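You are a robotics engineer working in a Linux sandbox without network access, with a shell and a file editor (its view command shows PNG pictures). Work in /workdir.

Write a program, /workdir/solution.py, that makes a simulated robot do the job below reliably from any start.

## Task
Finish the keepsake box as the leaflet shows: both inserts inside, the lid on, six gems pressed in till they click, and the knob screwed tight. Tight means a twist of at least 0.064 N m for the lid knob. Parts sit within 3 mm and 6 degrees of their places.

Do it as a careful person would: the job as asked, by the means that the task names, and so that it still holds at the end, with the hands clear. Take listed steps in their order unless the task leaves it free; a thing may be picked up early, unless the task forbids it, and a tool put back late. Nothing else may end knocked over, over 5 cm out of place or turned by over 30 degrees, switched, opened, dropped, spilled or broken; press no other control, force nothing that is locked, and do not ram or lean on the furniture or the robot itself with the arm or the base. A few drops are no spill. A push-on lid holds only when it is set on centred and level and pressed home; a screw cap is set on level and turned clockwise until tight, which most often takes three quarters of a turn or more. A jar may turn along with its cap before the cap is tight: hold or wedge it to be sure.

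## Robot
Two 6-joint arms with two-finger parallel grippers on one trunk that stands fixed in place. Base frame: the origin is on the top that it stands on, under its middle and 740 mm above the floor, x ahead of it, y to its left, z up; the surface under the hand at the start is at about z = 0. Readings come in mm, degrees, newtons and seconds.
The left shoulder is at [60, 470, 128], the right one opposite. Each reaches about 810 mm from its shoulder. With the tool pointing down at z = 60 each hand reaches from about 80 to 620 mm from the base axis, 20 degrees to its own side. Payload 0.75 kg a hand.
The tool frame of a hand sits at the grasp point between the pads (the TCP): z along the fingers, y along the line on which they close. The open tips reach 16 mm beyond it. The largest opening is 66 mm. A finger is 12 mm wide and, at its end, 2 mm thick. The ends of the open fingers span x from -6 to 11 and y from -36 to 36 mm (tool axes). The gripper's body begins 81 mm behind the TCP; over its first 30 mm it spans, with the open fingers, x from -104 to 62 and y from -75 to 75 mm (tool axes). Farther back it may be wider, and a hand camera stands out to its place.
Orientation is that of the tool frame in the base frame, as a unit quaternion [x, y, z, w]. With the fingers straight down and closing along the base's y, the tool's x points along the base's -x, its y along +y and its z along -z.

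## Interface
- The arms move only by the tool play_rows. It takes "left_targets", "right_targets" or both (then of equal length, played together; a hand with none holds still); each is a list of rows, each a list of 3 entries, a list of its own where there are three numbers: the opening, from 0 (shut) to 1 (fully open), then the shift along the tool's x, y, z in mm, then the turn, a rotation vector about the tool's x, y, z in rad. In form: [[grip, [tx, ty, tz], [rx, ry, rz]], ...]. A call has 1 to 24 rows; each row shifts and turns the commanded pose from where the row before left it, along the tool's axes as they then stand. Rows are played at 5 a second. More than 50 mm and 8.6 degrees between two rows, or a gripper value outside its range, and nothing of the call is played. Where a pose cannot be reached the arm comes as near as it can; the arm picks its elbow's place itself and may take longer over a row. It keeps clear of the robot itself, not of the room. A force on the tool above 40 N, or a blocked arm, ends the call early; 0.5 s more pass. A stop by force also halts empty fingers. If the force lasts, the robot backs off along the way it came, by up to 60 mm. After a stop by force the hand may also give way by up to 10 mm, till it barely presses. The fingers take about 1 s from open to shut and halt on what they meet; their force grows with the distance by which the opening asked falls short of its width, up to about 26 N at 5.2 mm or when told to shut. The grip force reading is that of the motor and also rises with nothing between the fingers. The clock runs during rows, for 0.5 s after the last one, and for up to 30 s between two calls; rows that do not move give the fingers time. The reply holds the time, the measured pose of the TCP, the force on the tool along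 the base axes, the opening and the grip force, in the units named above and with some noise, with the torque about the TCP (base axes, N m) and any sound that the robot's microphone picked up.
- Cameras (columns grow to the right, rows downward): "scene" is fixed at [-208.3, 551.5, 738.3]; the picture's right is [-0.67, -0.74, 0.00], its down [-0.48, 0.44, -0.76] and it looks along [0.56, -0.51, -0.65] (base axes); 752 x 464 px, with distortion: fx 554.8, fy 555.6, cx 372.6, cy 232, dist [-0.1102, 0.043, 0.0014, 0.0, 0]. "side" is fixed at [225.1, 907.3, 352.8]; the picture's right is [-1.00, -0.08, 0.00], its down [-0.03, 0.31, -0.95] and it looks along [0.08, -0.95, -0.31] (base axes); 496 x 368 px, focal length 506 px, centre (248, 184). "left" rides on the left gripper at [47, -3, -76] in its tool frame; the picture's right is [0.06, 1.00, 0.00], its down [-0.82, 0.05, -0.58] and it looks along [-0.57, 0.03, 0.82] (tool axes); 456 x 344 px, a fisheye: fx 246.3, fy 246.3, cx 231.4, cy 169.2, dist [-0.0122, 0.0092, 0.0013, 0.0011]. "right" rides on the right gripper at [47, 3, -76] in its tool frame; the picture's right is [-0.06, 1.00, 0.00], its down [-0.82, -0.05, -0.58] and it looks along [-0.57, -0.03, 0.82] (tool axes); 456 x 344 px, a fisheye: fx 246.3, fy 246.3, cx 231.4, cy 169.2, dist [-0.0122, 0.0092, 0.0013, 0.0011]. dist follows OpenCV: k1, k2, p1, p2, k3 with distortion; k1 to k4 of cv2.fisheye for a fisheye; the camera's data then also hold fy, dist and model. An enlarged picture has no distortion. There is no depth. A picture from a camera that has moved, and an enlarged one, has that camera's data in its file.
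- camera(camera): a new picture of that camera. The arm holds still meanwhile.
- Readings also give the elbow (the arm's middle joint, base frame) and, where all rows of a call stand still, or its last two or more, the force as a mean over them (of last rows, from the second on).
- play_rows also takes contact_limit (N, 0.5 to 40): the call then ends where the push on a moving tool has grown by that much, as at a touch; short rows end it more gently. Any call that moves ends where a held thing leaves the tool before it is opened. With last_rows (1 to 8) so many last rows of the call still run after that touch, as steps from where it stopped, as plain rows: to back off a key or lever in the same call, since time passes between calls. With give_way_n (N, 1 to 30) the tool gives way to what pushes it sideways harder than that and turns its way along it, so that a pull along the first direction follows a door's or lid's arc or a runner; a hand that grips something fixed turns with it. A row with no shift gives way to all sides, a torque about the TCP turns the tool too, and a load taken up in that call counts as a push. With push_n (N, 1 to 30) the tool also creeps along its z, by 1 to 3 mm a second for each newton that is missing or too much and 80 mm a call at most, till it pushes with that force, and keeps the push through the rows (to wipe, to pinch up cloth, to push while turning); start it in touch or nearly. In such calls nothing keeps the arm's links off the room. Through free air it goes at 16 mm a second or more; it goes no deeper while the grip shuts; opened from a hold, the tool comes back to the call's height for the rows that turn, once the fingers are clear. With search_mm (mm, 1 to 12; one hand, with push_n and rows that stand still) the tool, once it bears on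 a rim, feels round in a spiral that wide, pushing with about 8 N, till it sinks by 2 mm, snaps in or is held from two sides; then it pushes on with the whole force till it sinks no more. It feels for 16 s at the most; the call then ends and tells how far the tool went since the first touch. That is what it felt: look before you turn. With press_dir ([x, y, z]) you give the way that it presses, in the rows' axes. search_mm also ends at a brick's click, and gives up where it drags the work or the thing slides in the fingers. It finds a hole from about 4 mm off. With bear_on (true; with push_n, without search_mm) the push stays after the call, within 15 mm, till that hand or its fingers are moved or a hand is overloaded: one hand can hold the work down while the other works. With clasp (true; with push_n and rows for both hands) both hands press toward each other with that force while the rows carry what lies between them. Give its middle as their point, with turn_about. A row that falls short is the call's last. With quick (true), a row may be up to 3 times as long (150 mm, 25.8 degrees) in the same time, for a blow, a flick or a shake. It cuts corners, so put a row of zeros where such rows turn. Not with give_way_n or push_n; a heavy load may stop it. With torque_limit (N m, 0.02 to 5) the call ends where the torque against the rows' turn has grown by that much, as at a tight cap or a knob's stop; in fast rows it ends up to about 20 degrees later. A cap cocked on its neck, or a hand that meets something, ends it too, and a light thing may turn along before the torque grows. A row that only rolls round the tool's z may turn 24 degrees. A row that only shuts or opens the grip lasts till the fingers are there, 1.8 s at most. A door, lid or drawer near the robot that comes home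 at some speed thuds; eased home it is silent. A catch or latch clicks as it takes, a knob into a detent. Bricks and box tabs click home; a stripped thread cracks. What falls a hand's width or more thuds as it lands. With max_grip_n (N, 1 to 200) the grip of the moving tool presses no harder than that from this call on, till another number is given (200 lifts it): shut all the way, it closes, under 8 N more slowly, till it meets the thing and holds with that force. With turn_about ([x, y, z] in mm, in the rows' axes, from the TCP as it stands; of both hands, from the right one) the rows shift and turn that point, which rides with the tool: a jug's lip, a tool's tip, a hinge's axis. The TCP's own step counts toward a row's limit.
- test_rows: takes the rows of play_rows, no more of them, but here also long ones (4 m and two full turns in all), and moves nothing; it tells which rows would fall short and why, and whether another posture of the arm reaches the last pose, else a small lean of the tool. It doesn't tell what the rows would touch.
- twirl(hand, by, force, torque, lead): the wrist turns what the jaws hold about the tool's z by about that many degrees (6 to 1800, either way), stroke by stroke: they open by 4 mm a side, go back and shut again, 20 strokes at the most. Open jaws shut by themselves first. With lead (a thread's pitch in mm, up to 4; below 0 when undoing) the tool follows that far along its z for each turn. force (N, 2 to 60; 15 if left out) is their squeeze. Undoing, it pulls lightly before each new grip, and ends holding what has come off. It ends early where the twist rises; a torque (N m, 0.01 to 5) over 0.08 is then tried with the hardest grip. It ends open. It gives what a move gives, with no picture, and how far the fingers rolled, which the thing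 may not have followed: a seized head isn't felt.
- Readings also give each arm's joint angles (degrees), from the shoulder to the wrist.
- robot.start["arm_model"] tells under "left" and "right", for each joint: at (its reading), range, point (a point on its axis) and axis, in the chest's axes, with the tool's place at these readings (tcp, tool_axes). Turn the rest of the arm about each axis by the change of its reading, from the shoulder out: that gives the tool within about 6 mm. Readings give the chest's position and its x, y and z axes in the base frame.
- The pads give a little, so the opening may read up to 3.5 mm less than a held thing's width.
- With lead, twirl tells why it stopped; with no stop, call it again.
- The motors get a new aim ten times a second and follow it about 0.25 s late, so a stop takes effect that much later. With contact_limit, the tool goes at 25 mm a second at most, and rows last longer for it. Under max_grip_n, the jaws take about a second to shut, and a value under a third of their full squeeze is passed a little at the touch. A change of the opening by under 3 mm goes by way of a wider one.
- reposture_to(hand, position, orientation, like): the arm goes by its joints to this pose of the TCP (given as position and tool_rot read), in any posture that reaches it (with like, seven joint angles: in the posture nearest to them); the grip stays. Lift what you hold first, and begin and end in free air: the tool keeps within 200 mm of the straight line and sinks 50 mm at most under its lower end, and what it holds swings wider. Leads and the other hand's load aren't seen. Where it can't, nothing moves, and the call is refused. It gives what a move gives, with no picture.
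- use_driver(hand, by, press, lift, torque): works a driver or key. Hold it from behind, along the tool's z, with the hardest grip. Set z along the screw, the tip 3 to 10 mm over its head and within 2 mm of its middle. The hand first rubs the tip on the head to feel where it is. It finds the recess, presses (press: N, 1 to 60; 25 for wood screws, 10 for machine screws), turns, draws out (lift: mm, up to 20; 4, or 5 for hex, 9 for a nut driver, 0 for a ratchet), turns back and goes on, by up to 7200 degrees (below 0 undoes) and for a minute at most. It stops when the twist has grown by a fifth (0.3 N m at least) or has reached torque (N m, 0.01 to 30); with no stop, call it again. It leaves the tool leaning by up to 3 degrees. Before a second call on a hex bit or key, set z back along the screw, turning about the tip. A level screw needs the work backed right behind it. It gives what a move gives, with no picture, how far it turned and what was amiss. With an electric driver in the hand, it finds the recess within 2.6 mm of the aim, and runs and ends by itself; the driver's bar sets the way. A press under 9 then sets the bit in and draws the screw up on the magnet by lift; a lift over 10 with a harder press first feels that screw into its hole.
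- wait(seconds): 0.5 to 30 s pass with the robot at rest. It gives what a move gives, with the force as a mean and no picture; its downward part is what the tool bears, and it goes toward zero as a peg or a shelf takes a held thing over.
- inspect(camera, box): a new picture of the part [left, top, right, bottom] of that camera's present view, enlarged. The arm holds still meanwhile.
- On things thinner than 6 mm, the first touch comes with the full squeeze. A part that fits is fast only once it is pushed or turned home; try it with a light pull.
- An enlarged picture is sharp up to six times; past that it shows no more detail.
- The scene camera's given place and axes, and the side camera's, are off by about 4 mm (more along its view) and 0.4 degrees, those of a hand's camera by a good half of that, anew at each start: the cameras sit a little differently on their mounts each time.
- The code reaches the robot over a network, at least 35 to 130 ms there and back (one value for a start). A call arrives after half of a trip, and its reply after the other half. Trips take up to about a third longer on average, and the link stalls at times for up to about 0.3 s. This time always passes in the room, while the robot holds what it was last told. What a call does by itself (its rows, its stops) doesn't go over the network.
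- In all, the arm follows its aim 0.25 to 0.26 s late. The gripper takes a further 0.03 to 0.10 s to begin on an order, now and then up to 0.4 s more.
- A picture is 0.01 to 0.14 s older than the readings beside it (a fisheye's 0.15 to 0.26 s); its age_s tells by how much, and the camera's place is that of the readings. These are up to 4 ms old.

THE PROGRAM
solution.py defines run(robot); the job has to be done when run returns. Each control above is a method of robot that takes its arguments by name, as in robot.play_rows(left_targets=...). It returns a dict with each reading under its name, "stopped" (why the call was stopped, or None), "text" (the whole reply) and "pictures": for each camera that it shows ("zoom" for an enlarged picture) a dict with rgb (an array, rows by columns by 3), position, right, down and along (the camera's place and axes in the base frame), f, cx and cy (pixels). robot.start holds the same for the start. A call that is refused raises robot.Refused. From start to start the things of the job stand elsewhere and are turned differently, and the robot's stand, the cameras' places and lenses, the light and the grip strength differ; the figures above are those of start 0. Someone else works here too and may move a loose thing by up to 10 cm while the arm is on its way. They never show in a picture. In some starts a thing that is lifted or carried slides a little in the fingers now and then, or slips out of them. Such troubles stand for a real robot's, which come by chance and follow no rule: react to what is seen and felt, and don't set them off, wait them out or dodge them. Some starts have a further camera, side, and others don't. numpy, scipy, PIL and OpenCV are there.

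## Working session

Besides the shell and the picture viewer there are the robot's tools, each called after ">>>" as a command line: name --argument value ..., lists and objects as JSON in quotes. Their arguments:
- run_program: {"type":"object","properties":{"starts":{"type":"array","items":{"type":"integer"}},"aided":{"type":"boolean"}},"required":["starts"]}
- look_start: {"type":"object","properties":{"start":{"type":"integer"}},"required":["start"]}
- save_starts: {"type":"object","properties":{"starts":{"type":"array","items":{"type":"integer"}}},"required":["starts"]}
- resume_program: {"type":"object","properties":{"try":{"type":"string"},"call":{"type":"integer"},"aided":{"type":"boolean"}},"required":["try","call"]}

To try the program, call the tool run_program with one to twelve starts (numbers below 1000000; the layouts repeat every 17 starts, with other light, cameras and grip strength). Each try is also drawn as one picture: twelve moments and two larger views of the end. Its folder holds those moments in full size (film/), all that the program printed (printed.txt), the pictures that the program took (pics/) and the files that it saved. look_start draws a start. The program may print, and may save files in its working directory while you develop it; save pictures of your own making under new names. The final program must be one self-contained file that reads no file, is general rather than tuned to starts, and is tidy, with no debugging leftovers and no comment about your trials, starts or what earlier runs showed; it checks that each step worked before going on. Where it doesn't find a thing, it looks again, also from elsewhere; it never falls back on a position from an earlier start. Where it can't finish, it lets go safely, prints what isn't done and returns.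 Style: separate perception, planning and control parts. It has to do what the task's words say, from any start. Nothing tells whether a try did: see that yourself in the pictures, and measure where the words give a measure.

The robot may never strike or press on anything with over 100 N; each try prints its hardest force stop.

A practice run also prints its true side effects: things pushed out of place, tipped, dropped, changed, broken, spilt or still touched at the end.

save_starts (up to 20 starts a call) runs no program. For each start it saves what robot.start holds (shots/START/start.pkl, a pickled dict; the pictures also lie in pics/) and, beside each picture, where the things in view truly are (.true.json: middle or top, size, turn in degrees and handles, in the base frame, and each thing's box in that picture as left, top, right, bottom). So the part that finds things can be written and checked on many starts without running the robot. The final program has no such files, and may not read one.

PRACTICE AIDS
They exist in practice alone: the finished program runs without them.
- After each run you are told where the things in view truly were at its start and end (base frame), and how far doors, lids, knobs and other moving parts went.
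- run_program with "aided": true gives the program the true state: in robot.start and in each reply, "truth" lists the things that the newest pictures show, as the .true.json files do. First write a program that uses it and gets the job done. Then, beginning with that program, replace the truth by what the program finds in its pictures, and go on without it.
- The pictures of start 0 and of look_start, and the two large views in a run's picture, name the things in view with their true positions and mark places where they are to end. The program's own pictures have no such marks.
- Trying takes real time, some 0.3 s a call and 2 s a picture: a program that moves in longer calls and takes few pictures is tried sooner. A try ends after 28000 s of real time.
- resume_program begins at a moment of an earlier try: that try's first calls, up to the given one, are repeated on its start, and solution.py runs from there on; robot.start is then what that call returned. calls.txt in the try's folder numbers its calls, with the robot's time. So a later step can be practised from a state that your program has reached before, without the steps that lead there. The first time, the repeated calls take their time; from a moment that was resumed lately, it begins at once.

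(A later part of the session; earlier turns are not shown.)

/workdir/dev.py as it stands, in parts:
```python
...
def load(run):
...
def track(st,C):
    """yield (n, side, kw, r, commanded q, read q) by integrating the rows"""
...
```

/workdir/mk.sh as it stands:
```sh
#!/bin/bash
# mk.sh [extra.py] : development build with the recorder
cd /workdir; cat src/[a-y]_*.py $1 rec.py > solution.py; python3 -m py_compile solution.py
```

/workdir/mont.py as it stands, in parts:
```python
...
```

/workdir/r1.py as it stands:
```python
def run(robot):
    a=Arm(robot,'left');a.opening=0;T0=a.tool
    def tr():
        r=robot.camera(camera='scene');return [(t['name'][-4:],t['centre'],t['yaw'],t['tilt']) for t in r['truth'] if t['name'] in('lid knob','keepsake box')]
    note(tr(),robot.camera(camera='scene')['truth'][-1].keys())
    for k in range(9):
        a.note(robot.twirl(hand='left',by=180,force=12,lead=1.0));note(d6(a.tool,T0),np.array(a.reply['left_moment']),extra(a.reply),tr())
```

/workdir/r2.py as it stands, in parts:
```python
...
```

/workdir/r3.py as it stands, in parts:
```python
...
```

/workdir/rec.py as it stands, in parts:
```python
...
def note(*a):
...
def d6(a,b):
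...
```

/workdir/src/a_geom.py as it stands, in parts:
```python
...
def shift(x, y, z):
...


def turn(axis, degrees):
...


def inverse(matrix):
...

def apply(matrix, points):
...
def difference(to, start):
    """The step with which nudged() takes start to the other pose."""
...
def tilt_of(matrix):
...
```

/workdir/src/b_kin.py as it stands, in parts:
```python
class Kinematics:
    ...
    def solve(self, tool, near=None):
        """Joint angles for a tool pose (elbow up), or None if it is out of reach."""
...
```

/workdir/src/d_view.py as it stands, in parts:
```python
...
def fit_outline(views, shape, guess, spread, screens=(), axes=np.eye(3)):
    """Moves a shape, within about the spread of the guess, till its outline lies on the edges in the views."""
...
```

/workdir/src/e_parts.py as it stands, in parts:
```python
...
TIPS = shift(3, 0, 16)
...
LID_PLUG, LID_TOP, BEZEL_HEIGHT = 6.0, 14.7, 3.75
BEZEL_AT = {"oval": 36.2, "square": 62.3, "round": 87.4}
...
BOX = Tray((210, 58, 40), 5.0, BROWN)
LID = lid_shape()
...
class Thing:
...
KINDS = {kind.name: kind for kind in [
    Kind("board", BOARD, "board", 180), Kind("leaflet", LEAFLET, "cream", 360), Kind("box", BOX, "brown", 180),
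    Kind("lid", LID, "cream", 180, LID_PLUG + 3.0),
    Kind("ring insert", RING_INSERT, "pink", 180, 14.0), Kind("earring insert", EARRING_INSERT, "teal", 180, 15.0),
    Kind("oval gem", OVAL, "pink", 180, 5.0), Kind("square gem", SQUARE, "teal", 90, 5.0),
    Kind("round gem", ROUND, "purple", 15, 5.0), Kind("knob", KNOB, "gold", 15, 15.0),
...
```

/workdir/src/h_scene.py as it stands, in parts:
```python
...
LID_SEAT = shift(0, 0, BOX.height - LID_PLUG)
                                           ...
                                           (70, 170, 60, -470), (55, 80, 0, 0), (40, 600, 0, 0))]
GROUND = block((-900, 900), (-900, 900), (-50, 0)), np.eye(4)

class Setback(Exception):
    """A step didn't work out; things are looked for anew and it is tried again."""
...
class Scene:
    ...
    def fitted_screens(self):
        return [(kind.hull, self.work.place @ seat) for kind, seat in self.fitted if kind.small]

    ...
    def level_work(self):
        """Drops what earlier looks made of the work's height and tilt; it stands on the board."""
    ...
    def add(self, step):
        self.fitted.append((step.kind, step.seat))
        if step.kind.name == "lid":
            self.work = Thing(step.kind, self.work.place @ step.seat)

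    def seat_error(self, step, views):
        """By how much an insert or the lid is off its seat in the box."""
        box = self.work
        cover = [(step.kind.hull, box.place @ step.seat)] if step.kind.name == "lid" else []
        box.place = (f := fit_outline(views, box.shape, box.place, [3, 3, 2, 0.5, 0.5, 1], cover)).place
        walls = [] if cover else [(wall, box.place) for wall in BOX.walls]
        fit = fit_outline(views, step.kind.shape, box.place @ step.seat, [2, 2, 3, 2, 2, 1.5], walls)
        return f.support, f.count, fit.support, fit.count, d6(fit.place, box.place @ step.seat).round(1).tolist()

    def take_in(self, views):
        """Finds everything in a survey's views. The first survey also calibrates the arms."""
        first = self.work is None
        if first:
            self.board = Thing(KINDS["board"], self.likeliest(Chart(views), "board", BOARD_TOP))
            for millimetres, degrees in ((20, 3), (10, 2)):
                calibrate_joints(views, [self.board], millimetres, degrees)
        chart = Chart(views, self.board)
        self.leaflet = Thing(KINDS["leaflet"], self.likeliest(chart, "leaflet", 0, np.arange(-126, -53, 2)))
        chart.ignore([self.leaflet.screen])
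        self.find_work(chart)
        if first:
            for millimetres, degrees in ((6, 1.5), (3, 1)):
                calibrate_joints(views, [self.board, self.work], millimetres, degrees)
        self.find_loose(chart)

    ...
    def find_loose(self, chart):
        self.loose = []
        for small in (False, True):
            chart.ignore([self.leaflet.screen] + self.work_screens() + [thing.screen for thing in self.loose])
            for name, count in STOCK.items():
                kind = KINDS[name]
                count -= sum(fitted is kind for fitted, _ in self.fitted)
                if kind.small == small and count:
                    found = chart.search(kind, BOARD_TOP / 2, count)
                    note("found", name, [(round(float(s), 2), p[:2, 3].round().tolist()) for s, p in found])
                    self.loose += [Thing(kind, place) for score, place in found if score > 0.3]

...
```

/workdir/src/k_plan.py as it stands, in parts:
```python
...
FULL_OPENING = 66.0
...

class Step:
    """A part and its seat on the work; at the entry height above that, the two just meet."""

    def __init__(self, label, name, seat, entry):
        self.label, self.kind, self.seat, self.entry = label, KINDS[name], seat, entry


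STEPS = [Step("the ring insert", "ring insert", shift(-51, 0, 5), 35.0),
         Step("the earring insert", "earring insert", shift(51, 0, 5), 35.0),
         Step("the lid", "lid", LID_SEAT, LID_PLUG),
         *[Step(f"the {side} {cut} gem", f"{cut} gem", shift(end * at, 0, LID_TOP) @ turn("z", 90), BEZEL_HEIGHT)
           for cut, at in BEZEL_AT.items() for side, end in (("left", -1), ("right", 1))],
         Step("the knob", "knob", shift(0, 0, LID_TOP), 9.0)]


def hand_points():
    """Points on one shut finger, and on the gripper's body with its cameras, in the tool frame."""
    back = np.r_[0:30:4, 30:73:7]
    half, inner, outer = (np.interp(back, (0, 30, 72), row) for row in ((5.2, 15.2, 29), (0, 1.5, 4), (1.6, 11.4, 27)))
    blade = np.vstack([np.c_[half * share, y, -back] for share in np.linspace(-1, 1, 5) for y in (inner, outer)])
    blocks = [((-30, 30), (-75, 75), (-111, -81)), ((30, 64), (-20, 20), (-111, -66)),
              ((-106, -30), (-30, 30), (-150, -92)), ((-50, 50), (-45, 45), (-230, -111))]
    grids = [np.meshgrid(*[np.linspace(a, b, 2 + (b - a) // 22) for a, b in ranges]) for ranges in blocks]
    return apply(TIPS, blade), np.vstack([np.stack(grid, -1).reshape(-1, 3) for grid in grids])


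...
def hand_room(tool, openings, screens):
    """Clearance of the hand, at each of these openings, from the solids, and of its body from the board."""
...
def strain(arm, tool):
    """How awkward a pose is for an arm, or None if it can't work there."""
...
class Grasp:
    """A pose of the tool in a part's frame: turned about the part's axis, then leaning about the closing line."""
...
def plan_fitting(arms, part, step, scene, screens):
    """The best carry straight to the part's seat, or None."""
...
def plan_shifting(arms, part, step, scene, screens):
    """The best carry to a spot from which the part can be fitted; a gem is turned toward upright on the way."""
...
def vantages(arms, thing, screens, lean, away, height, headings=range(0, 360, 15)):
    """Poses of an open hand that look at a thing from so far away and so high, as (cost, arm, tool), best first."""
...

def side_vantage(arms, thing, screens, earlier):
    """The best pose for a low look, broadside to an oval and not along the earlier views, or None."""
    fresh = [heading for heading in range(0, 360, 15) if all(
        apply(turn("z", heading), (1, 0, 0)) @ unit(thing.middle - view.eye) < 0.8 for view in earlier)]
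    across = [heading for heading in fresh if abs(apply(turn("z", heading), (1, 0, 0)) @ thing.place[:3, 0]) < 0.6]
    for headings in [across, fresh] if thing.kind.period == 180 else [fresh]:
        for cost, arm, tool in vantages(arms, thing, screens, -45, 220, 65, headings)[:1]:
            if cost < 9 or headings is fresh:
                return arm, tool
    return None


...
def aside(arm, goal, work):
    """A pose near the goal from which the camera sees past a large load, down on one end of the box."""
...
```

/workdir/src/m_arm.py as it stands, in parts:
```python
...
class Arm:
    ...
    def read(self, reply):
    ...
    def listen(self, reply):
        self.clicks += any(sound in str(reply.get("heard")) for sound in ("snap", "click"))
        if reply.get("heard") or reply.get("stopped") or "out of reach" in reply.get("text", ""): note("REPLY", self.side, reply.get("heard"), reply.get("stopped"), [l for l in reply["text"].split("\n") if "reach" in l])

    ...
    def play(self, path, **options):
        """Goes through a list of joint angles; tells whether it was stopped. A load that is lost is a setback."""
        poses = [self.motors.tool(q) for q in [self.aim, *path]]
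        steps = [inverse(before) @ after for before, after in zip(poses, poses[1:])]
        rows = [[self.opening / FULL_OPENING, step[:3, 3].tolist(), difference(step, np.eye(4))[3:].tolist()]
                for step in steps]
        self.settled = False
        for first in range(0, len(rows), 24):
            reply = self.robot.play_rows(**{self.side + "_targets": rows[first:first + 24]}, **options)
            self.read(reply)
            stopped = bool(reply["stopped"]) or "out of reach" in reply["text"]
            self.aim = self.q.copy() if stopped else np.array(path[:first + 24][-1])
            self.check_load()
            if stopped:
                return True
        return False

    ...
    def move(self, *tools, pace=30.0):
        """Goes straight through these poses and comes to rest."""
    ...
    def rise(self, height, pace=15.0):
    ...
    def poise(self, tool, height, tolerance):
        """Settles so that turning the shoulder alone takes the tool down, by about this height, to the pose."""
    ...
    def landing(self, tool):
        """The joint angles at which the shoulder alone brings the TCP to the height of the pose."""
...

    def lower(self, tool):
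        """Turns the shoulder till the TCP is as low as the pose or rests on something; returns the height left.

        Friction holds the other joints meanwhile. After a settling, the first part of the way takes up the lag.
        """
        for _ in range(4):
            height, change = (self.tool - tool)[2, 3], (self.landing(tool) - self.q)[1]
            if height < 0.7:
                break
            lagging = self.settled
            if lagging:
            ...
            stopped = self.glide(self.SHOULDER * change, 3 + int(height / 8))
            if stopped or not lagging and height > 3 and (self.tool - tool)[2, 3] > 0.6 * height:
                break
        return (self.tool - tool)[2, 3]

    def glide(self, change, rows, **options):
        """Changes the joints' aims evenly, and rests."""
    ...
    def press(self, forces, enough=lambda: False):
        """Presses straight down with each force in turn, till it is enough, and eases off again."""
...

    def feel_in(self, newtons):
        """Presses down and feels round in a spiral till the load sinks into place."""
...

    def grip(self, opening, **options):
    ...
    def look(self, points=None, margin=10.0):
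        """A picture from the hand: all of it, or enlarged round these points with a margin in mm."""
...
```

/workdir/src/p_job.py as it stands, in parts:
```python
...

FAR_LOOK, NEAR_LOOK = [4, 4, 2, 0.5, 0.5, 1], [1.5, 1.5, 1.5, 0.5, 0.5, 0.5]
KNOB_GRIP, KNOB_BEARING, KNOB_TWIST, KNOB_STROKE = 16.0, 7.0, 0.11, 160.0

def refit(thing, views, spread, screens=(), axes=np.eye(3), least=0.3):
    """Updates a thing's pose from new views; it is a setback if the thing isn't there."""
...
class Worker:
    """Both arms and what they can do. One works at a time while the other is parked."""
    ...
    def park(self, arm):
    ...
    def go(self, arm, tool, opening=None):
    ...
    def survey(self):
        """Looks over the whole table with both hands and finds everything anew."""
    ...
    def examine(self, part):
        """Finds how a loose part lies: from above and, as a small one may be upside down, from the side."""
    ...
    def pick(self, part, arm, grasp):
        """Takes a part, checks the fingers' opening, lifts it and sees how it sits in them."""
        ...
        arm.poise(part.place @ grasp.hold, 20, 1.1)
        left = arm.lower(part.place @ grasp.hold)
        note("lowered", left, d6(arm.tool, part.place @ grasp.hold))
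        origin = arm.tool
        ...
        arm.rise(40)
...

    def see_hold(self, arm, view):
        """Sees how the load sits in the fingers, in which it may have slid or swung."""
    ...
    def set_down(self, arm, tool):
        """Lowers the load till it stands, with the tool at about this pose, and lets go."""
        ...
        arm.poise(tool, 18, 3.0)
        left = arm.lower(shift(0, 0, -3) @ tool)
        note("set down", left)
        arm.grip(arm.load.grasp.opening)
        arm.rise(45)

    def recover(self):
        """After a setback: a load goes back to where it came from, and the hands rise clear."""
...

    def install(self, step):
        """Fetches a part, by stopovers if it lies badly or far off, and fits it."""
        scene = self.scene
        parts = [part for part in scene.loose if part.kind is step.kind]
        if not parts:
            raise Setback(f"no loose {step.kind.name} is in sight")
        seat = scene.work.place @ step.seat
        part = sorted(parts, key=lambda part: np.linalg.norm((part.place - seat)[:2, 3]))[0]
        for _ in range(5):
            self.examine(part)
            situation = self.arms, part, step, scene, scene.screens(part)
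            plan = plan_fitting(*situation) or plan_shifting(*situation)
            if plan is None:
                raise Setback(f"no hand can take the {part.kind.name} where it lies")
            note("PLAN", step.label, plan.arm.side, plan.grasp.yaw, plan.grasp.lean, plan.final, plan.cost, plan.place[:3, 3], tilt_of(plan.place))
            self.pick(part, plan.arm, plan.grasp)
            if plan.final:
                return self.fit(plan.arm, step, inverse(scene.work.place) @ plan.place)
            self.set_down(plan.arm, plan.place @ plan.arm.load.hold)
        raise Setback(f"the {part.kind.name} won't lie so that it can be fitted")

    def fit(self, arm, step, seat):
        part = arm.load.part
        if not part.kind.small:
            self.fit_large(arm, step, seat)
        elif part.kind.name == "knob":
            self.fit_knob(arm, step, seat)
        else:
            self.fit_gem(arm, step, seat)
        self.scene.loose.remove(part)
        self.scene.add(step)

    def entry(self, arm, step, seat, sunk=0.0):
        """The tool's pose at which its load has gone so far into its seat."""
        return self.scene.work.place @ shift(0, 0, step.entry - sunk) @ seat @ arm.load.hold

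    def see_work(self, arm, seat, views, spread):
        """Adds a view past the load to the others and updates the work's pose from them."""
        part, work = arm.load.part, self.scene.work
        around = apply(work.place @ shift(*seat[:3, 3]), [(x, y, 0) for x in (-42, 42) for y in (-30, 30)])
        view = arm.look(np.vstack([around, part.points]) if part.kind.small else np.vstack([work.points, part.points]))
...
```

```bash
cd /workdir; cat > t39.py <<'E'
exec(open('dev.py').read())
st,C=load('017')
for i in list(range(672,679)):
    n,kw,r=C[i]
    if n!='play_rows': continue
    k=[a for a in kw if 'targets' in a]
    print(i+1,n,k,len(kw[k[0]]) if k else '', np.array(r['left_position']),r['left_grip_width'],np.array(r['right_position']),r['stopped'],r.get('heard'))
for i,s,kw,r,qc,q in track(st,C):
    if 484<=i<=541 and s=='left': print(i,qc,qc-q,r['left_position'][2],r['left_grip_width'],np.array(r['left_moment']))
E
python3 t39.py; ls runs/017_start17/film; tail -8 runs/017_start17/calls.txt
```

```text
673 play_rows ['right_targets'] 10 [226.2 404.3 212. ] 66.0 [ 189.2 -288.1  288.4] None None
675 play_rows ['right_targets'] 21 [226.1 404.4 211.9] 66.0 [ 271.9 -306.   241.2] None None
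677 play_rows ['right_targets'] 6 [226.  404.5 211.8] 66.0 [ 269.7 -307.8  244. ] None None
678 play_rows ['right_targets'] 24 [226.  404.6 211.8] 66.0 [ 230.  -394.7  217.4] None None
679 play_rows ['right_targets'] 3 [226.  404.6 211.8] 66.0 [ 229.4 -396.   216.3] None None
484 [-52.85  37.93  57.02  -1.39  86.01  -5.5 ] [ 0.19  0.57 -0.27 -0.2   0.4   0.15] 106.7 22.1 [ 0.14 -0.01  0.04]
485 [-52.85  38.88  57.    -1.39  86.02  -5.5 ] [ 0.19  0.26 -0.28 -0.22  0.08  0.15] 95.1 22.1 [ 0.01 -0.1   0.07]
486 [-52.86  39.43  56.99  -1.39  86.02  -5.5 ] [ 0.19  0.64 -0.3  -0.33  0.46  0.15] 93.5 22.1 [ 0.08  0.16 -0.07]
487 [-52.86  39.43  56.99  -1.39  86.02  -5.5 ] [ 0.2   0.19 -0.07 -0.25  0.06  0.17] 90.6 22.3 [-0.2  -0.25  0.03]
488 [-52.86  40.24  57.49  -1.39  86.04  -5.5 ] [ 0.21  1.    0.41 -0.25  0.11  0.18] 90.4 22.3 [-0.19 -0.16  0.02]
489 [-52.86  40.24  57.49  -1.39  86.04   4.5 ] [ 0.22  1.02  0.36 -0.23  0.15  0.49] 90.3 22.3 [0.19 0.12 0.11]
490 [-52.86  40.24  57.49  -1.39  86.04  44.5 ] [ 0.3   0.92  0.41 -0.28  0.11  0.59] 89.7 22.3 [-0.15 -0.22  0.16]
491 [-52.86  40.24  57.49  -1.39  86.04  84.5 ] [ 0.29  0.86  0.48 -0.17 -0.05  0.25] 89.5 22.3 [0.09 0.08 0.16]
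492 [-52.86  40.24  57.49  -1.39  86.04 124.5 ] [ 0.33  0.89  0.44 -0.28 -0.17  0.57] 89.6 22.3 [0.19 0.07 0.12]
493 [-52.86  40.24  57.49  -1.39  86.04 160.16] [ 0.29  0.9   0.39 -0.29 -0.14  0.43] 89.4 22.3 [0.23 0.09 0.14]
494 [-52.86  39.43  56.99  -1.39  86.02 160.16] [ 0.29  0.04 -0.04 -0.29 -0.18  0.43] 89.4 22.3 [ 0.07  0.08 -0.01]
495 [-52.86  39.43  56.99  -1.39  86.02 160.16] [ 0.29 -0.01  0.07 -0.29 -0.24  0.44] 89.5 32.3 [ 0.    0.05 -0.02]
496 [ -52.86   39.43   56.99   -1.39   86.02 -159.84] [ 0.25  0.01 -0.17 -0.27  0.42 -0.16] 88.4 32.3 [ 0.1   0.07 -0.13]
497 [ -52.86   39.43   56.99   -1.39   86.02 -159.84] [ 0.25 -0.02 -0.31 -0.31  0.34 -0.  ] 87.4 22.8 [ 0.07  0.06 -0.02]
498 [ -52.86   40.24   57.49   -1.39   86.04 -159.84] [ 0.24  0.82  0.14 -0.31  0.39 -0.01] 87.3 22.8 [ 0.17 -0.02  0.03]
499 [ -52.86   40.24   57.49   -1.39   86.04 -149.84] [ 0.29  0.76  0.24 -0.39  0.29  0.84] 87.3 22.8 [-0.03 -0.07  0.15]
500 [ -52.86   40.24   57.49   -1.39   86.04 -109.84] [ 0.31  0.5   0.64 -0.29 -0.19  0.52] 87.0 22.8 [-0.19 -0.18  0.16]
501 [-52.86  40.24  57.49  -1.39  86.04 -69.84] [ 0.31  0.66  0.31 -0.29 -0.01  0.38] 86.8 22.8 [ 0.   -0.18  0.16]
502 [-52.86  40.24  57.49  -1.39  86.04 -29.84] [ 0.32  0.79  0.07 -0.4   0.1   0.63] 86.7 22.8 [0.23 0.03 0.12]
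503 [-52.86  40.24  57.49  -1.39  86.04  10.16] [ 0.22  0.84 -0.06 -0.39  0.18  0.31] 86.5 22.6 [0.2  0.04 0.17]
504 [-52.86  40.24  57.49  -1.39  86.04  50.16] [ 0.13  0.72  0.12 -0.39  0.2   0.39] 86.4 22.7 [-0.16 -0.18  0.15]
505 [-52.86  40.24  57.49  -1.39  86.04  90.16] [ 0.13  0.66  0.2  -0.44  0.3   0.26] 86.2 22.7 [0.1  0.05 0.08]
506 [-52.86  40.24  57.49  -1.39  86.04 130.16] [ 0.14  0.54  0.38 -0.42  0.19  0.43] 86.0 22.6 [0.06 0.03 0.17]
507 [-52.86  40.24  57.49  -1.39  86.04 160.16] [ 0.12  0.42  0.57 -0.23  0.07  0.37] 85.9 22.6 [-0.02 -0.05  0.17]
508 [-52.86  39.43  56.99  -1.39  86.02 160.16] [ 0.16 -0.3  -0.11 -0.3   0.22  0.08] 85.9 22.6 [-0.07  0.02  0.13]
509 [-52.86  39.43  56.99  -1.39  86.02 160.16] [ 0.17 -0.38 -0.38 -0.28  0.74  0.08] 83.7 31.6 [ 0.17  0.03 -0.04]
510 [ -52.86   39.43   56.99   -1.39   86.02 -159.84] [ 0.16 -0.38 -0.06 -0.22  0.12 -0.26] 85.4 31.6 [ 0.07  0.13 -0.12]
511 [ -52.86   39.43   56.99   -1.39   86.02 -159.84] [ 0.23 -0.39 -0.12 -0.25  0.29 -0.1 ] 85.0 22.6 [-0.15 -0.11  0.01]
512 [ -52.86   40.24   57.49   -1.39   86.04 -159.84] [ 0.22  0.45  0.33 -0.24  0.34 -0.11] 84.9 22.6 [ 0.15 -0.04  0.04]
513 [ -52.86   40.24   57.49   -1.39   86.04 -149.84] [ 0.23  0.45  0.33 -0.24  0.31  0.68] 84.9 22.6 [-0.06 -0.12  0.15]
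514 [ -52.86   40.24   57.49   -1.39   86.04 -109.84] [ 0.32  0.41  0.37 -0.29  0.16  0.47] 84.8 22.7 [-0.29 -0.21  0.13]
515 [-52.86  40.24  57.49  -1.39  86.04 -69.84] [ 0.33  0.53  0.13 -0.28  0.3   0.5 ] 84.7 22.7 [0.13 0.02 0.11]
516 [-52.86  40.24  57.49  -1.39  86.04 -29.84] [ 0.27  0.67 -0.13 -0.33  0.33  0.34] 84.6 22.6 [ 0.13 -0.04  0.11]
517 [-52.86  40.24  57.49  -1.39  86.04  10.16] [ 0.18  0.52  0.11 -0.42  0.07  0.27] 84.5 22.6 [ 0.07 -0.09  0.11]
518 [-52.86  40.24  57.49  -1.39  86.04  50.16] [ 0.15  0.34  0.36 -0.49 -0.    0.5 ] 84.1 22.6 [ 0.03 -0.01  0.14]
519 [-52.86  40.24  57.49  -1.39  86.04  90.16] [ 0.13  0.35  0.31 -0.44  0.14  0.29] 83.9 22.6 [ 0.09 -0.06  0.13]
520 [-52.86  40.24  57.49  -1.39  86.04 130.16] [ 0.12  0.3   0.38 -0.38  0.1   0.52] 83.8 22.6 [0.16 0.12 0.11]
521 [-52.86  40.24  57.49  -1.39  86.04 160.16] [ 0.18  0.39  0.15 -0.32  0.45  0.32] 83.4 22.6 [0.16 0.06 0.1 ]
522 [-52.86  39.43  56.99  -1.39  86.02 160.16] [ 0.19 -0.48 -0.24 -0.35  0.22  0.08] 83.5 22.6 [0.09 0.06 0.11]
523 [-52.86  39.43  56.99  -1.39  86.02 160.16] [ 0.2  -0.5  -0.19 -0.35  0.19  0.08] 83.6 31.6 [ 0.12  0.03 -0.03]
524 [ -52.86   39.43   56.99   -1.39   86.02 -159.84] [ 0.2  -0.51 -0.2  -0.28  0.61 -0.22] 83.4 31.6 [ 0.03  0.14 -0.11]
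525 [ -52.86   39.43   56.99   -1.39   86.02 -159.84] [ 0.24 -0.47 -0.2  -0.33  0.32 -0.34] 83.8 22.4 [ 0.05  0.01 -0.01]
526 [ -52.86   40.24   57.49   -1.39   86.04 -159.84] [ 0.23  0.38  0.22 -0.33  0.37 -0.34] 83.7 22.4 [-0.15 -0.19  0.01]
527 [ -52.86   40.24   57.49   -1.39   86.04 -149.84] [ 0.25  0.32  0.32 -0.31  0.19  0.38] 83.7 22.4 [-0.22 -0.21  0.14]
528 [ -52.86   40.24   57.49   -1.39   86.04 -109.84] [ 0.32  0.3   0.3  -0.31  0.12  0.77] 83.4 22.4 [-0.04 -0.05  0.11]
529 [-52.86  40.24  57.49  -1.39  86.04 -69.84] [ 0.3   0.38  0.14 -0.25  0.03  0.36] 83.4 22.4 [-0.12 -0.04  0.17]
530 [-52.86  40.24  57.49  -1.39  86.04 -29.84] [ 0.3   0.4   0.1  -0.44 -0.03  0.25] 83.3 22.4 [ 0.   -0.27  0.11]
531 [-52.86  40.24  57.49  -1.39  86.04  10.16] [ 0.2   0.37  0.12 -0.43 -0.04  0.45] 83.2 22.4 [-0.07 -0.21  0.17]
532 [-52.86  40.24  57.49  -1.39  86.04  50.16] [ 0.14  0.38  0.1  -0.49  0.11  0.32] 83.1 22.4 [ 0.04 -0.11  0.14]
533 [-52.86  40.24  57.49  -1.39  86.04  90.16] [ 0.11  0.23  0.26 -0.41  0.05  0.27] 82.6 22.4 [-0.1  -0.06  0.16]
534 [-52.86  40.24  57.49  -1.39  86.04 130.16] [ 0.06  0.21  0.22 -0.37  0.36  0.8 ] 82.1 22.7 [-0.14 -0.13  0.31]
535 [-52.86  40.24  57.49  -1.39  86.04 140.16] [-0.    0.12  0.36 -0.17  0.07  0.14] 82.1 22.2 [-0.15 -0.17  0.22]
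536 [-52.86  40.24  57.49  -1.39  86.04 160.16] [ 0.02  0.17  0.23 -0.21  0.24  0.26] 81.9 19.7 [-0.21 -0.19  0.17]
537 [-52.86  39.43  56.99  -1.39  86.02 160.16] [ 0.03 -0.63 -0.3  -0.21  0.24  0.27] 81.9 19.7 [-0.14 -0.2   0.13]
538 [-52.86  39.43  56.99  -1.39  86.02 160.16] [ 0.09 -0.68 -0.15 -0.33 -0.08  0.23] 82.2 31.7 [-0.02 -0.1   0.11]
539 [ -52.86   39.43   56.99   -1.39   86.02 -159.84] [ 0.64 -0.02 -0.39 -0.23  0.56 -0.52] 87.0 31.7 [ 0.07  0.02 -0.17]
540 [ -52.86   39.43   56.99   -1.39   86.02 -159.84] [-0.12 -0.19  0.36 -0.32 -0.17 -0.27] 89.3 0.0 [-0.06 -0.15 -0.09]
541 [ -52.86   40.24   57.49   -1.39   86.04 -159.84] [-0.1   0.55  0.48 -0.29  0.19 -0.26] 86.6 0.0 [-0.21 -0.01 -0.08]
00_0s.png
01_47s.png
02_110s.png
03_162s.png
04_231s.png
05_369s.png
06_514s.png
07_800s.png
08_935s.png
09_1094s.png
10_1348s.png
11_1548s.png
672 1529.0 s camera
673 1531.5 s play_rows
674 1531.6 s camera
675 1536.4 s play_rows
676 1536.4 s camera
677 1541.6 s play_rows
678 1547.0 s play_rows
679 1548.2 s play_rows
```

```bash
cd /workdir; grep -E "entry|down|in seat|tip press|pressed|REPLY|lowered|check|felt" runs/017_start17/notes.txt | cut -c1-150; grep -n "torque_limit" r1.py r2.py r3.py e8.py | head
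```

```text
34 lowered 0.24 [ 0.87 -0.22  0.24 -1.33  0.52 -0.2 ]
45 entry -0.41 [-0.14  0.35 -0.41  0.09  0.17 -0.11]
49 down 0.71 [-1.12  1.1   0.71  1.08  0.96 -0.13]
56 check 2 (np.float64(0.7395101127023889), 682, np.float64(0.3990429916276922), 121, [0.8, 0.1, 0.5, 0.1, -0.1, -0.1])
67 lowered -2.43 [-0.07 -1.72 -2.43 -0.67 -0.15  0.1 ]
78 entry 0.59 [-0.13 -0.6   0.59  0.01  0.23 -0.22]
80 down 3.21 [-0.28 -1.14  3.21 -0.88  0.79 -0.22]
87 check 2 (np.float64(0.6299402189181902), 681, np.float64(0.6196189238368947), 232, [-0.7, -0.3, 0.3, 0.0, -1.2, -0.4])
99 lowered 0.58 [ 1.27 -0.32  0.58 -0.42 -0.17 -0.01]
113 entry 1.61 [ 0.82 -0.37  1.61 -0.29 -0.17 -0.06]
114 down 7.30 [ 1.03 -0.73  7.3  -0.13 -0.18 -0.06]
115 REPLY left None stopped in row 10 (left hand): it sank and bears again, or is held from two sides; the commanded pose is now the measured one []
115 felt [-3.27  1.85  0.3  -0.3  -0.16 -0.01]
116 pressed 10 [372.91  32.55  69.18]
117 pressed 20 [372.82  32.74  69.09]
126 check 2 (np.float64(0.7513664268758611), 164, np.float64(0.8075981951721877), 1038, [-1.1, 0.0, 0.6, -0.3, 0.3, -0.3])
145 lowered -0.43 [ 1.51 -0.88 -0.43 -0.48 -0.39  1.2 ]
160 entry 0.68 [ 0.44 -1.22  0.68 -0.36 -0.43  0.1 ]
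162 REPLY left snap None []
163 REPLY left pop None []
164 down [ 1.07 -0.53 -0.4   0.34  0.24  0.11]
165 in seat [ 1.83  0.88 -0.99  0.32  1.14  0.13] 1
185 lowered 0.11 [ 0.65 -0.9   0.11 -0.16 -0.25  0.14]
196 set down 1.79
211 lowered 0.29 [-0.19  0.87  0.29 -0.02  0.04 -0.09]
225 entry -0.59 [ 0.02 -0.57 -0.59 -0.21  0.05 -0.02]
227 down [ 0.52  0.34 -0.04 -0.1   0.05 -0.02]
228 pressed 6 [370.38   1.32  81.89]
229 pressed 12 [369.89   1.22  81.19]
231 in seat [-1.04  0.41 -3.45 -0.35 -0.21  0.03] 0
238 pressed 6 [368.25   1.47  92.49]
239 REPLY right snap None []
239 pressed 12 [367.45   1.29  90.68]
240 tip press [-1.5   0.28  1.54 -0.12  0.23  0.21] 1
255 lowered -1.92 [-0.71 -0.1  -1.92 -0.51  0.47 -0.14]
265 set down 2.66
282 lowered -0.82 [-0.36  0.65 -0.82  0.57  0.4  -0.24]
292 entry 0.66 [-0.96 -0.56  0.66 -0.24 -0.   -0.07]
296 down [-0.72 -1.1  -2.18  0.17  0.39 -0.08]
297 pressed 6 [373.32  96.97  80.22]
298 pressed 12 [373.41  96.96  80.24]
300 in seat [-0.16 -0.59 -2.93 -0.43  0.51  0.14] 0
306 REPLY left snap None []
307 tip press [ 0.43 -1.48  0.09 -0.08 -0.08 -0.14] 1
324 lowered -1.23 [-1.46  0.08 -1.23 -0.11  0.38  0.18]
335 entry -1.47 [-0.36 -0.45 -1.47 -0.26 -0.05 -0.12]
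339 down [ 0.47  0.42 -1.61 -0.58  0.11 -0.12]
340 pressed 6 [371.55 -22.8   80.91]
341 pressed 12 [371.55 -22.8   80.81]
343 in seat [-0.06 -0.48 -1.08 -0.38  0.16  0.02] 0
349 REPLY right snap None []
350 tip press [ 1.13  0.29  0.47 -0.24  0.08 -0.2 ] 1
367 lowered 2.89 [ 0.32 -0.61  2.89  0.25  0.21  0.23]
377 entry -1.53 [-0.03  0.56 -1.53 -0.25  0.22 -0.03]
378 down [ 0.09  1.34 -2.77  0.41  0.53 -0.02]
379 pressed 6 [374.01 122.75  80.38]
380 pressed 12 [374.11 122.85  80.3 ]
382 in seat [-0.78  0.63 -4.83  0.11  0.76  0.05] 0
388 REPLY left snap None []
389 tip press [ 0.96 -1.8   0.26 -0.16 -0.16  0.02] 1
403 lowered -0.13 [ 0.03  0.66 -0.13  0.3   0.51  0.66]
417 entry -0.71 [-0.28  0.6  -0.71  0.04 -0.04  0.28]
419 down [-0.86 -0.16 -2.65 -0.62  0.44  0.19]
420 pressed 6 [372.45 -46.2   80.83]
421 pressed 12 [372.55 -46.1   80.73]
423 in seat [-0.32  0.23 -3.52  0.07  0.59  0.27] 0
431 REPLY right snap None []
431 pressed 6 [373.93 -43.28  89.94]
432 tip press [ 0.53  0.56  0.44  0.24 -0.08 -0.02] 1
449 lowered 0.03 [ 0.97  0.03  0.03  0.01 -0.18 -0.02]
457 set down 4.74
473 lowered -0.38 [ 0.3  -0.38 -0.38  0.45 -0.81 -0.37]
485 entry -2.98 [-0.27  0.05 -2.98  0.29  0.15 -0.12]
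486 down 3.44
540 REPLY left snap None []
580 REPLY left pop, pop None []
```

```bash
cd /workdir; cp -r src src_v17; python3 - <<'E'
import re
p='src/m_arm.py'; s=open(p).read()
s=s.replace('''        self.clicks += any(sound in str(reply.get("heard")) for sound in ("snap", "click"))
''','''        """Counts the gems that are heard to click home, less those that pop out again."""
        heard = str(reply.get("heard"))
        self.clicks += heard.count("snap") + heard.count("click") - heard.count("pop")
''')
s=s.replace('''    def lower(self, tool):
        """Turns the shoulder till the TCP is as low as the pose or rests on something; returns the height left.

        Friction holds the other joints meanwhile. After a settling, the first part of the way takes up the lag.
        """
        for _ in range(4):
            height, change = (self.tool - tool)[2, 3], (self.landing(tool) - self.q)[1]
            if height < 0.7:
                break
''','''    def lower(self, tool, free=False):
        """Turns the shoulder till the TCP is as low as the pose; returns the height left.

        Friction holds the other joints meanwhile. After a settling, the first part of the way takes up the lag.
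        Unless the way is known to be free, it also ends where the hand rests on something or a gem clicks.
        """
        clicks = self.clicks
        for _ in range(6 if free else 4):
            height, change = (self.tool - tool)[2, 3], (self.landing(tool) - self.q)[1]
            if height < 0.7 or self.clicks != clicks:
                break
''')
s=s.replace("if stopped or not lagging and height > 3 and","if stopped or not (free or lagging) and height > 3 and")
s=s.replace('''    def feel_in(self''','''    def screw(self, end, newtons, twist):
        """Bears down and rolls the wrist clockwise to an angle; tells whether the twist grew by so much on the way."""
        bearing, running, tight = self.bearing(newtons), [], False
        self.glide(bearing, 3)
        while self.aim[5] < end - 1 and not tight:
            by = min(40, end - self.aim[5])
            stopped = self.glide(self.ROLL * by, 1 + int(by / 10), torque_limit=twist)
            note("roll", self.q[5], self.twist, self.width, stopped)
            if stopped:
                return True
            running.append(self.twist)
            tight = self.twist - np.median(running) > 1.2 * twist
        self.glide(-bearing, 3)
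        return tight

    def feel_in(self''')
s=s.replace('''            reply = self.robot.play_rows(**{self.side + "_targets": rows[first:first + 24]}, **options)
''','''            try:
                reply = self.robot.play_rows(**{self.side + "_targets": rows[first:first + 24]}, **options)
            except self.robot.Refused as refusal:
                raise Setback(f"a move was refused ({refusal})") from refusal
''')
open(p,'w').write(s)

p='src/h_scene.py'; s=open(p).read()
a=s.index('    def seat_error('); b=s.index('    def take_in(')
s=s[:a]+'''    def seated(self, step, views):
        """Whether the views show a part in its seat. Each is first made to agree on where the work is."""
        work, kind = self.work, step.kind
        seat = work.place @ step.seat
        cover = [(kind.hull, seat)] * (kind.small or kind.name == "lid")
        for view in views:
            fit = fit_outline([view], work.shape, work.place, FAR_LOOK, cover + self.fitted_screens())
            note("seated work", fit.support, fit.weakest, fit.count, d6(fit.place, work.place))
            if fit.support < 0.4:
                raise Setback(f"the {work.kind.name} isn't where it was")
            view.camera = work.place @ inverse(fit.place) @ view.camera
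        if kind.small:
            screens = [(bezel.solids[0], work.place) for bezel in LID.fittings] + self.fitted_screens()
        else:
            screens = [(wall, work.place) for wall in BOX.walls if not cover]
        slant = 5 if kind.small else 2
        fit = fit_outline(views, kind.shape, seat, [2, 2, 3, slant, slant, slant], screens)
        error = difference(fit.place, seat)
        note("seated", kind.name, fit.support, fit.weakest, fit.count, d6(fit.place, seat))
        return fit.support > 0.25 and np.hypot(*error[:2]) < 3 and error[2] < 5 and tilt_of(fit.place) < 2 * slant

'''+s[b:]
s=s.replace('''GROUND = block''','''FAR_LOOK, NEAR_LOOK = [4, 4, 2, 0.5, 0.5, 1], [1.5, 1.5, 1.5, 0.5, 0.5, 0.5]
GROUND = block''')
s=s.replace('''        return [(kind.hull, self.work.place @ seat) for kind, seat in self.fitted if kind.small]''',
'''        return [(step.kind.hull, self.work.place @ step.seat) for step in self.fitted if step.kind.small]''')
s=s.replace("self.fitted.append((step.kind, step.seat))","self.fitted.append(step)")
s=s.replace("count -= sum(fitted is kind for fitted, _ in self.fitted)","count -= sum(step.kind is kind for step in self.fitted)")
open(p,'w').write(s)
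E
sed -n '/^def plan_fitting/,/^def stance/p' src/k_plan.py
```

```text
def plan_fitting(arms, part, step, scene, screens):
    """The best carry straight to the part's seat, or None."""
    kind, plans = part.kind, []
    if tilt_of(part.place) > (8 if kind.small else 25):
        return None
    ways = [(yaw, lean) for yaw in range(0, 360, kind.period) for lean in ((0,) if kind.small else LEANS)]
    for cost, arm, grasp in takes(arms, part, ways, scene, screens)[:8]:
        for spin in kind.turns():
            place = scene.work.place @ step.seat @ spin
            tool = place @ grasp.hold
            effort = strain(arm, tool)
            if effort is not None:
                room = hand_room(tool, (grasp.width, grasp.width + 5), [scene.leaflet.screen] + scene.fitted_screens())
                blind = 0 if kind.small else -(inverse(scene.work.place) @ tool)[0, 0] * step.seat[0, 3] / 40
                if room > 1:
                    plans.append(Transfer(cost + effort + blind + max(8 - room, 0) / 2, arm, grasp, place, True))
    return min(plans, key=lambda plan: plan.cost, default=None)


def stance(kind, yaw, lean):
```

```bash
cd /workdir; python3 - <<'E'
p='src/k_plan.py'; s=open(p).read()
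s=s.replace('''def stance(kind''','''def plan_touch(arms, hand, screens, roll=None):
    """The handiest way to bring a hand to a pose that is free to turn about the upright, as (arm, tool).

    hand: the pose as (spot, pose about that spot). With a roll, the wrist is to stand at that angle.
    """
    (spot, about), found = hand, []
    for arm in arms:
        for heading in range(0, 360, 10):
            tool = shift(*spot) @ turn("z", heading) @ about
            effort = strain(arm, tool)
            if effort is not None and hand_room(tool, (0,), screens) > 1:
                q = arm.model.solve(tool)
                off = np.abs(q - arm.q).sum() / 300 if roll is None else abs(q[5] - roll) / 10
                found.append((effort + off + 2 * arm.parked, arm, tool))
    if not found:
        raise Setback("no hand reaches the lid")
    return min(found, key=lambda way: way[0])[1:]


def stance(kind''')
s=s.replace('''def plan_touch(arms, hand, screens, roll=None):
    """The handiest way to bring a hand to a pose that is free to turn about the upright, as (arm, tool).

    hand: the pose as (spot, pose about that spot). With a roll, the wrist is to stand at that angle.
    """
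    (spot, about), found = hand, []
    for arm in arms:
        for heading in range(0, 360, 10):
            tool = shift(*spot) @ turn("z", heading) @ about
''','''def plan_touch(arms, place, hold, screens, roll=None):
    """The handiest arm and tool pose for a hold that is free to turn about a place's z; roll: the wrist's angle."""
    found = []
    for arm in arms:
        for heading in range(0, 360, 10):
            tool = place @ turn("z", heading) @ hold
''')
s=s.replace('''def side_vantage(''','''def seat_vantages(arms, thing, screens):
    """Poses for two looks at a part on the work: from above and at a slant, both across the work."""
    size = 0.75 if thing.kind.small else 1.0
    across = [side + extra for side in (0, 180) for extra in (-30, -15, 0, 15, 30)]
    for lean, away, height in ((0, 20, 170), (-25, 150, 140)):
        for _, arm, tool in vantages(arms, thing, screens, lean, away * size, height * size, across)[:1]:
            yield arm, tool


def side_vantage(''')
open(p,'w').write(s)

p='src/p_job.py'; s=open(p).read()
s=s.replace('''FAR_LOOK, NEAR_LOOK = [4, 4, 2, 0.5, 0.5, 1], [1.5, 1.5, 1.5, 0.5, 0.5, 0.5]
KNOB_GRIP, KNOB_BEARING, KNOB_TWIST, KNOB_STROKE = 16.0, 7.0, 0.11, 160.0
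''','''KNOB_GRIP, KNOB_BEARING, KNOB_TWIST, KNOB_ROLL = 20.0, 9.0, 0.11, 160.0
''')
s=s.replace("left = arm.lower(part.place @ grasp.hold)\n        note(\"lowered\", left, ","arm.lower(part.place @ grasp.hold, free=True)\n        note(\"lowered\", ")
s=s.replace('''        left = arm.lower(shift(0, 0, -3) @ tool)
        note("set down", left)
''','''        arm.lower(shift(0, 0, -3) @ tool)
        note("set down", d6(arm.tool, tool))
''')
a=s.index('    def install(')
s=s[:a]+'''    def install(self, step):
        """Fetches a part, by stopovers if it lies badly or far off, and sets it in its seat."""
        scene = self.scene
        parts = [part for part in scene.loose if part.kind is step.kind]
        if not parts:
            raise Setback(f"no loose {step.kind.name} is in sight")
        seat = scene.work.place @ step.seat
        part = sorted(parts, key=lambda part: np.linalg.norm((part.place - seat)[:2, 3]))[0]
        for _ in range(5):
            self.examine(part)
            situation = self.arms, part, step, scene, scene.screens(part)
            plan = plan_fitting(*situation) or plan_shifting(*situation)
            if plan is None:
                raise Setback(f"no hand can take the {part.kind.name} where it lies")
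            note("PLAN", step.label, plan.arm.side, plan.grasp.yaw, plan.grasp.lean, plan.final, plan.cost, plan.place[:3, 3], tilt_of(plan.place))
            self.pick(part, plan.arm, plan.grasp)
            if plan.final:
                scene.loose.remove(part)
                return self.set_in(plan.arm, step, inverse(scene.work.place) @ plan.place)
            self.set_down(plan.arm, plan.place @ plan.arm.load.hold)
        raise Setback(f"the {part.kind.name} won't lie so that it can be fitted")

    def entry(self, arm, step, seat, sunk=0.0):
        """The tool's pose at which its load has gone so far into its seat."""
        return self.scene.work.place @ shift(0, 0, step.entry - sunk) @ seat @ arm.load.hold

    def around(self, seat):
        return apply(self.scene.work.place @ shift(*seat[:3, 3]), [(x, y, 0) for x in (-42, 42) for y in (-30, 30)])

    def see_work(self, arm, seat, views, spread):
        """Adds a view past the load to the others and updates the work's pose from them."""
        part, work = arm.load.part, self.scene.work
        view = arm.look(np.vstack([self.around(seat) if part.kind.small else work.points, part.points]))
        self.see_hold(arm, view)
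        view.screens.append(part.screen)
        return refit(work, views + [view], spread, self.scene.fitted_screens(), least=0.45), view

    def align(self, arm, step, seat):
        """Brings the load over its seat, looks at both, and lowers it till the two just meet."""
        part, work, views = arm.load.part, self.scene.work, []
        self.scene.level_work()
        goal = self.entry(arm, step, seat)
        if part.kind.small:
            self.go(arm, shift(0, 0, 30) @ goal)
            self.see_work(arm, seat, [], FAR_LOOK)
        else:
            self.go(arm, aside(arm, goal, work))
            fit, view = self.see_work(arm, seat, [], FAR_LOOK)
            if fit.weakest < 0.25:
                raise Setback("the box isn't where it was")
            views.append(view)
            arm.move(shift(0, 0, 20) @ self.entry(arm, step, seat))
        arm.poise(self.entry(arm, step, seat), 16, 1.5)
        self.see_work(arm, seat, views, NEAR_LOOK)
        arm.poise(self.entry(arm, step, seat), 16, 0.7)
        arm.lower(self.entry(arm, step, seat))
        note("entry", d6(arm.tool, self.entry(arm, step, seat)))

    def set_in(self, arm, step, seat):
        """Lowers the load into its seat as far as the fingers allow, and lets go."""
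        name = step.kind.name
        self.align(arm, step, seat)
        home = self.entry(arm, step, seat, step.depth)
        if step.gem:
            arm.lower(shift(0, 0, -2) @ home)
            note("down", d6(arm.tool, home))
        else:
            beyond = 3 if name in ("lid", "knob") else 0
            left = arm.lower(shift(0, 0, -beyond) @ home) - beyond
            note("down", d6(arm.tool, home))
            if left > 0.55 * step.depth:
                arm.feel_in(10)
                note("felt", d6(arm.tool, home))
            if name == "lid":
                arm.press([10, 20])
            if (arm.tool - home)[2, 3] > 0.7 * step.depth:
                raise Setback(f"the {name} doesn't go in")
        if name == "knob":
            arm.screw(KNOB_ROLL, KNOB_BEARING, KNOB_TWIST)
        arm.grip(arm.width + 8)
        arm.rise(40)

    def sits(self, step):
        """Sees from above and at a slant whether a part is in its seat."""
        scene, views = self.scene, []
        scene.level_work()
        part = Thing(step.kind, scene.work.place @ step.seat)
        for arm, tool in seat_vantages(self.arms, part, scene.screens()):
            self.go(arm, tool, FULL_OPENING)
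            views.append(arm.look(self.around(step.seat) if step.kind.small else scene.work.points))
        return scene.seated(step, views)

    def reach_onto(self, step, hold, opening, roll=None):
        """Poises a hand over a part that is in its seat; returns the arm and the tool's pose for the hold."""
        scene, work = self.scene, self.scene.work
        scene.level_work()
        others = [scene.leaflet.screen] + scene.fitted_screens()
        arm, tool = plan_touch(self.arms, work.place @ step.seat, hold, others, roll)
        hold = inverse(work.place) @ tool
        self.go(arm, shift(0, 0, 35) @ tool, opening)
        cover = [(step.kind.hull, work.place @ step.seat)] + scene.fitted_screens()
        refit(work, [arm.look(self.around(step.seat))], FAR_LOOK, cover, least=0.45)
        arm.poise(work.place @ hold, 20, 1.1)
        return arm, work.place @ hold

    @property
    def clicks(self):
        return sum(arm.clicks for arm in self.arms)

    def press_gem(self, step):
        """Presses on a gem with the shut fingertips, harder and harder till it clicks."""
        clicks = self.clicks
        arm, touch = self.reach_onto(step, shift(0, 0, step.kind.high[2]) @ turn("y", 180) @ inverse(TIPS), 3)
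        arm.lower(shift(0, 0, -3) @ touch)
        arm.press([6, 12, 20, 28], lambda: self.clicks > clicks)
        note("tip press", d6(arm.tool, touch), self.clicks - clicks)
        arm.rise(35)

    def tighten(self, step):
        """Screws the knob down, with a new grip for each stroke, till it twice withstands the twist."""
        grasp, held = Grasp(step.kind, 0, 0, higher=2.5), 0
        for _ in range(8):
            arm, tool = self.reach_onto(step, grasp.hold, grasp.opening, -KNOB_ROLL)
            arm.lower(tool, free=True)
            note("at knob", d6(arm.tool, tool))
            arm.grip(0, max_grip_n=KNOB_GRIP)
            start, gripped = arm.q[5], abs(arm.width - grasp.width) < 4
            note("gripped", arm.width, grasp.width)
            tight = gripped and arm.screw(start + 40 if held else KNOB_ROLL, KNOB_BEARING, KNOB_TWIST)
            note("stroke", arm.q[5] - start, tight, d6(arm.tool, tool)[:3], arm.width)
            arm.grip(grasp.opening)
            arm.rise(40)
            if not gripped:
                raise Setback("the fingers missed the knob")
            held = held + 1 if tight else 0
            if held == 2:
                return
        raise Setback("the knob doesn't get tight")


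# ======================================================================================
# The job
# ======================================================================================

ATTEMPTS = 5


def carry_out(worker, step, again=False):
    """Does one step, or sees to it again; after a setback it looks round and tries anew. Tells whether it is done."""
    scene, clicks = worker.scene, worker.clicks
    if again:
        scene.fitted.remove(step)
    for attempt in range(ATTEMPTS):
        try:
            if attempt or scene.work is None:
                worker.recover()
                worker.survey()
            if not ((attempt or again) and worker.sits(step)):
                again = False
                worker.install(step)
                if worker.clicks <= clicks and not worker.sits(step):
                    raise Setback(f"the {step.kind.name} isn't in its seat")
            if step.gem and worker.clicks <= clicks:
                worker.press_gem(step)
                if worker.clicks <= clicks and not again:
                    raise Setback("the gem doesn't click")
            if step.kind.name == "knob":
                worker.tighten(step)
            scene.add(step)
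            return True
        except Setback as setback:
            print(f"Fitting {step.label}: {setback}.")
            note("SETBACK", step.label, setback)
    return False


def mend_gems(worker):
    """If a gem was heard to pop out, goes over them all till as many have clicked as were fitted."""
    gems = [step for step in worker.scene.fitted if step.gem]
    for step in gems:
        if worker.clicks < len(gems):
            carry_out(worker, step, again=True)


def run(robot):
    worker = Worker(robot)
    for step in STEPS:
        if not carry_out(worker, step) and not step.kind.small:
            break
        if step in STEPS[-2:]:
            mend_gems(worker)
    worker.withdraw()
    undone = [step.label for step in STEPS if step not in worker.scene.fitted]
    if worker.clicks < sum(step.gem for step in worker.scene.fitted):
        undone.append("a gem that popped out again")
    print("Not done: " + ", ".join(undone) + "." if undone else "The keepsake box is finished.")
'''
s=s.replace('''    def install(self''','''    def withdraw(self):
        """Lets go of any load and parks both hands."""
        for _ in range(3):
            try:
                self.recover()
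                for arm in self.arms:
                    self.park(arm)
                return
            except Setback as setback:
                print(f"Clearing the hands: {setback}.")

    def install(self''')
open(p,'w').write(s)

p='src/k_plan.py'; s=open(p).read()
a=s.index('class Step:'); b=s.index('def hand_points')
s=s[:a]+'''class Step:
    """A part and its seat on the work. The two meet at the entry height above that; held, it goes in by depth."""

    def __init__(self, label, name, seat, entry, depth):
        self.label, self.kind, self.seat, self.entry, self.depth = label, KINDS[name], seat, entry, depth
        self.gem = name.endswith("gem")


STEPS = [Step("the ring insert", "ring insert", shift(-51, 0, 5), 35.0, 13.0),
         Step("the earring insert", "earring insert", shift(51, 0, 5), 35.0, 14.0),
         Step("the lid", "lid", LID_SEAT, LID_PLUG, LID_PLUG),
         *[Step(f"the {side} {cut} gem", f"{cut} gem", shift(end * at, 0, LID_TOP) @ turn("z", 90), *[BEZEL_HEIGHT] * 2)
           for cut, at in BEZEL_AT.items() for side, end in (("left", -1), ("right", 1))],
         Step("the knob", "knob", shift(0, 0, LID_TOP), 9.0, 6.0)]


'''+s[b:]
open(p,'w').write(s)
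E
./mk.sh; cat t37.py | head -40
```

```text
from dev import *
from types import SimpleNamespace as NS
import time
def truths(s):
    seen={}
    for f in glob.glob(f'shots/{s}/pics/*.true.json'):
        d=json.load(open(f));d=d if isinstance(d,list) else d.get('things',d)
        for t in d: seen[(t['name'],tuple(t.get('centre',[0])))]=t
    return list(seen.values())
def scene_of(s):
    T=truths(s);sc=Scene();g=lambda n:[t for t in T if kname(t['name'])==n]
    tp=lambda t:shift(*t['centre'][:2],t['foot_top_z'][0])@turn('z',t['yaw'])
    sc.board=Thing(KINDS['board'],shift(0,0,8)@tp(g('board')[0]));sc.work=Thing(KINDS['box'],tp(g('box')[0]));sc.leaflet=Thing(KINDS['leaflet'],tp(g('leaflet')[0])@shift(0,-96,0))
    for n in STOCK:
        for t in g(n):
            k=KINDS[n];roll={180:180,90:90}.get(t['tilt'],0);A=turn('z',t['yaw']+(90 if k.shape is OVAL else 0))@turn('x',roll)
            L=sc.lies(k,A,np.array(t['centre'],float));P=min(L,key=lambda p:abs(tilt_of(p)-t['tilt'])+abs(apply(p,k.middle)[2]-t['centre'][2])/10)
            sc.loose.append(Thing(k,P))
    return sc
if __name__=='__main__':
  for s in map(int,sys.argv[1:]):
    st=start(s);sc=scene_of(s);arms=[]
    for side in('left','right'):
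        m=Kinematics(st,side);arms.append(NS(model=m,side=side,q=m.from_readings(st[side+'_joint angles']),parked=False))
    out=[];t0=time.time();worst=0
    for step in STEPS:
        c=[t for t in sc.loose if t.kind is step.kind];o=step.kind.name[:3]+':'
        if not c: out.append(o+'unseen')
        else:
          part=min(c,key=lambda t:np.linalg.norm((t.place-sc.work.place@step.seat)[:2,3]))
          for n in range(5):
            scr=sc.screens(part);t1=time.time()
            try: top_vantage(arms,part,scr)
            except Setback: o+='[notop]'
            if part.kind.small and not side_vantage(arms,part,scr,[]): o+='[noside]'
            p=plan_fitting(arms,part,step,sc,scr) or plan_shifting(arms,part,step,sc,scr);worst=max(worst,time.time()-t1)
            if not p: o+='FAIL%s t%d'%(part.place[:2,3].round(),tilt_of(part.place));break
            o+=p.arm.side[0].upper()+('%d'%p.grasp.lean if p.grasp.lean else '')+('g' if p.grasp.opening-p.grasp.width<7.9+0.2 and part.kind.name!='lid' else '')+('(%.0f)'%p.cost if p.cost>8 else '')+' '
            if p.final: break
            R=p.place;ax=R[:3,2];tl=tilt_of(R);part.place=part.kind.laid(nudged(pose(R[:3,:3]),np.r_[0,0,0,unit(np.cross(UP,ax))*np.radians(round(tl/90)*90-tl)]),np.r_[apply(R,part.kind.middle)[:2],8])
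```

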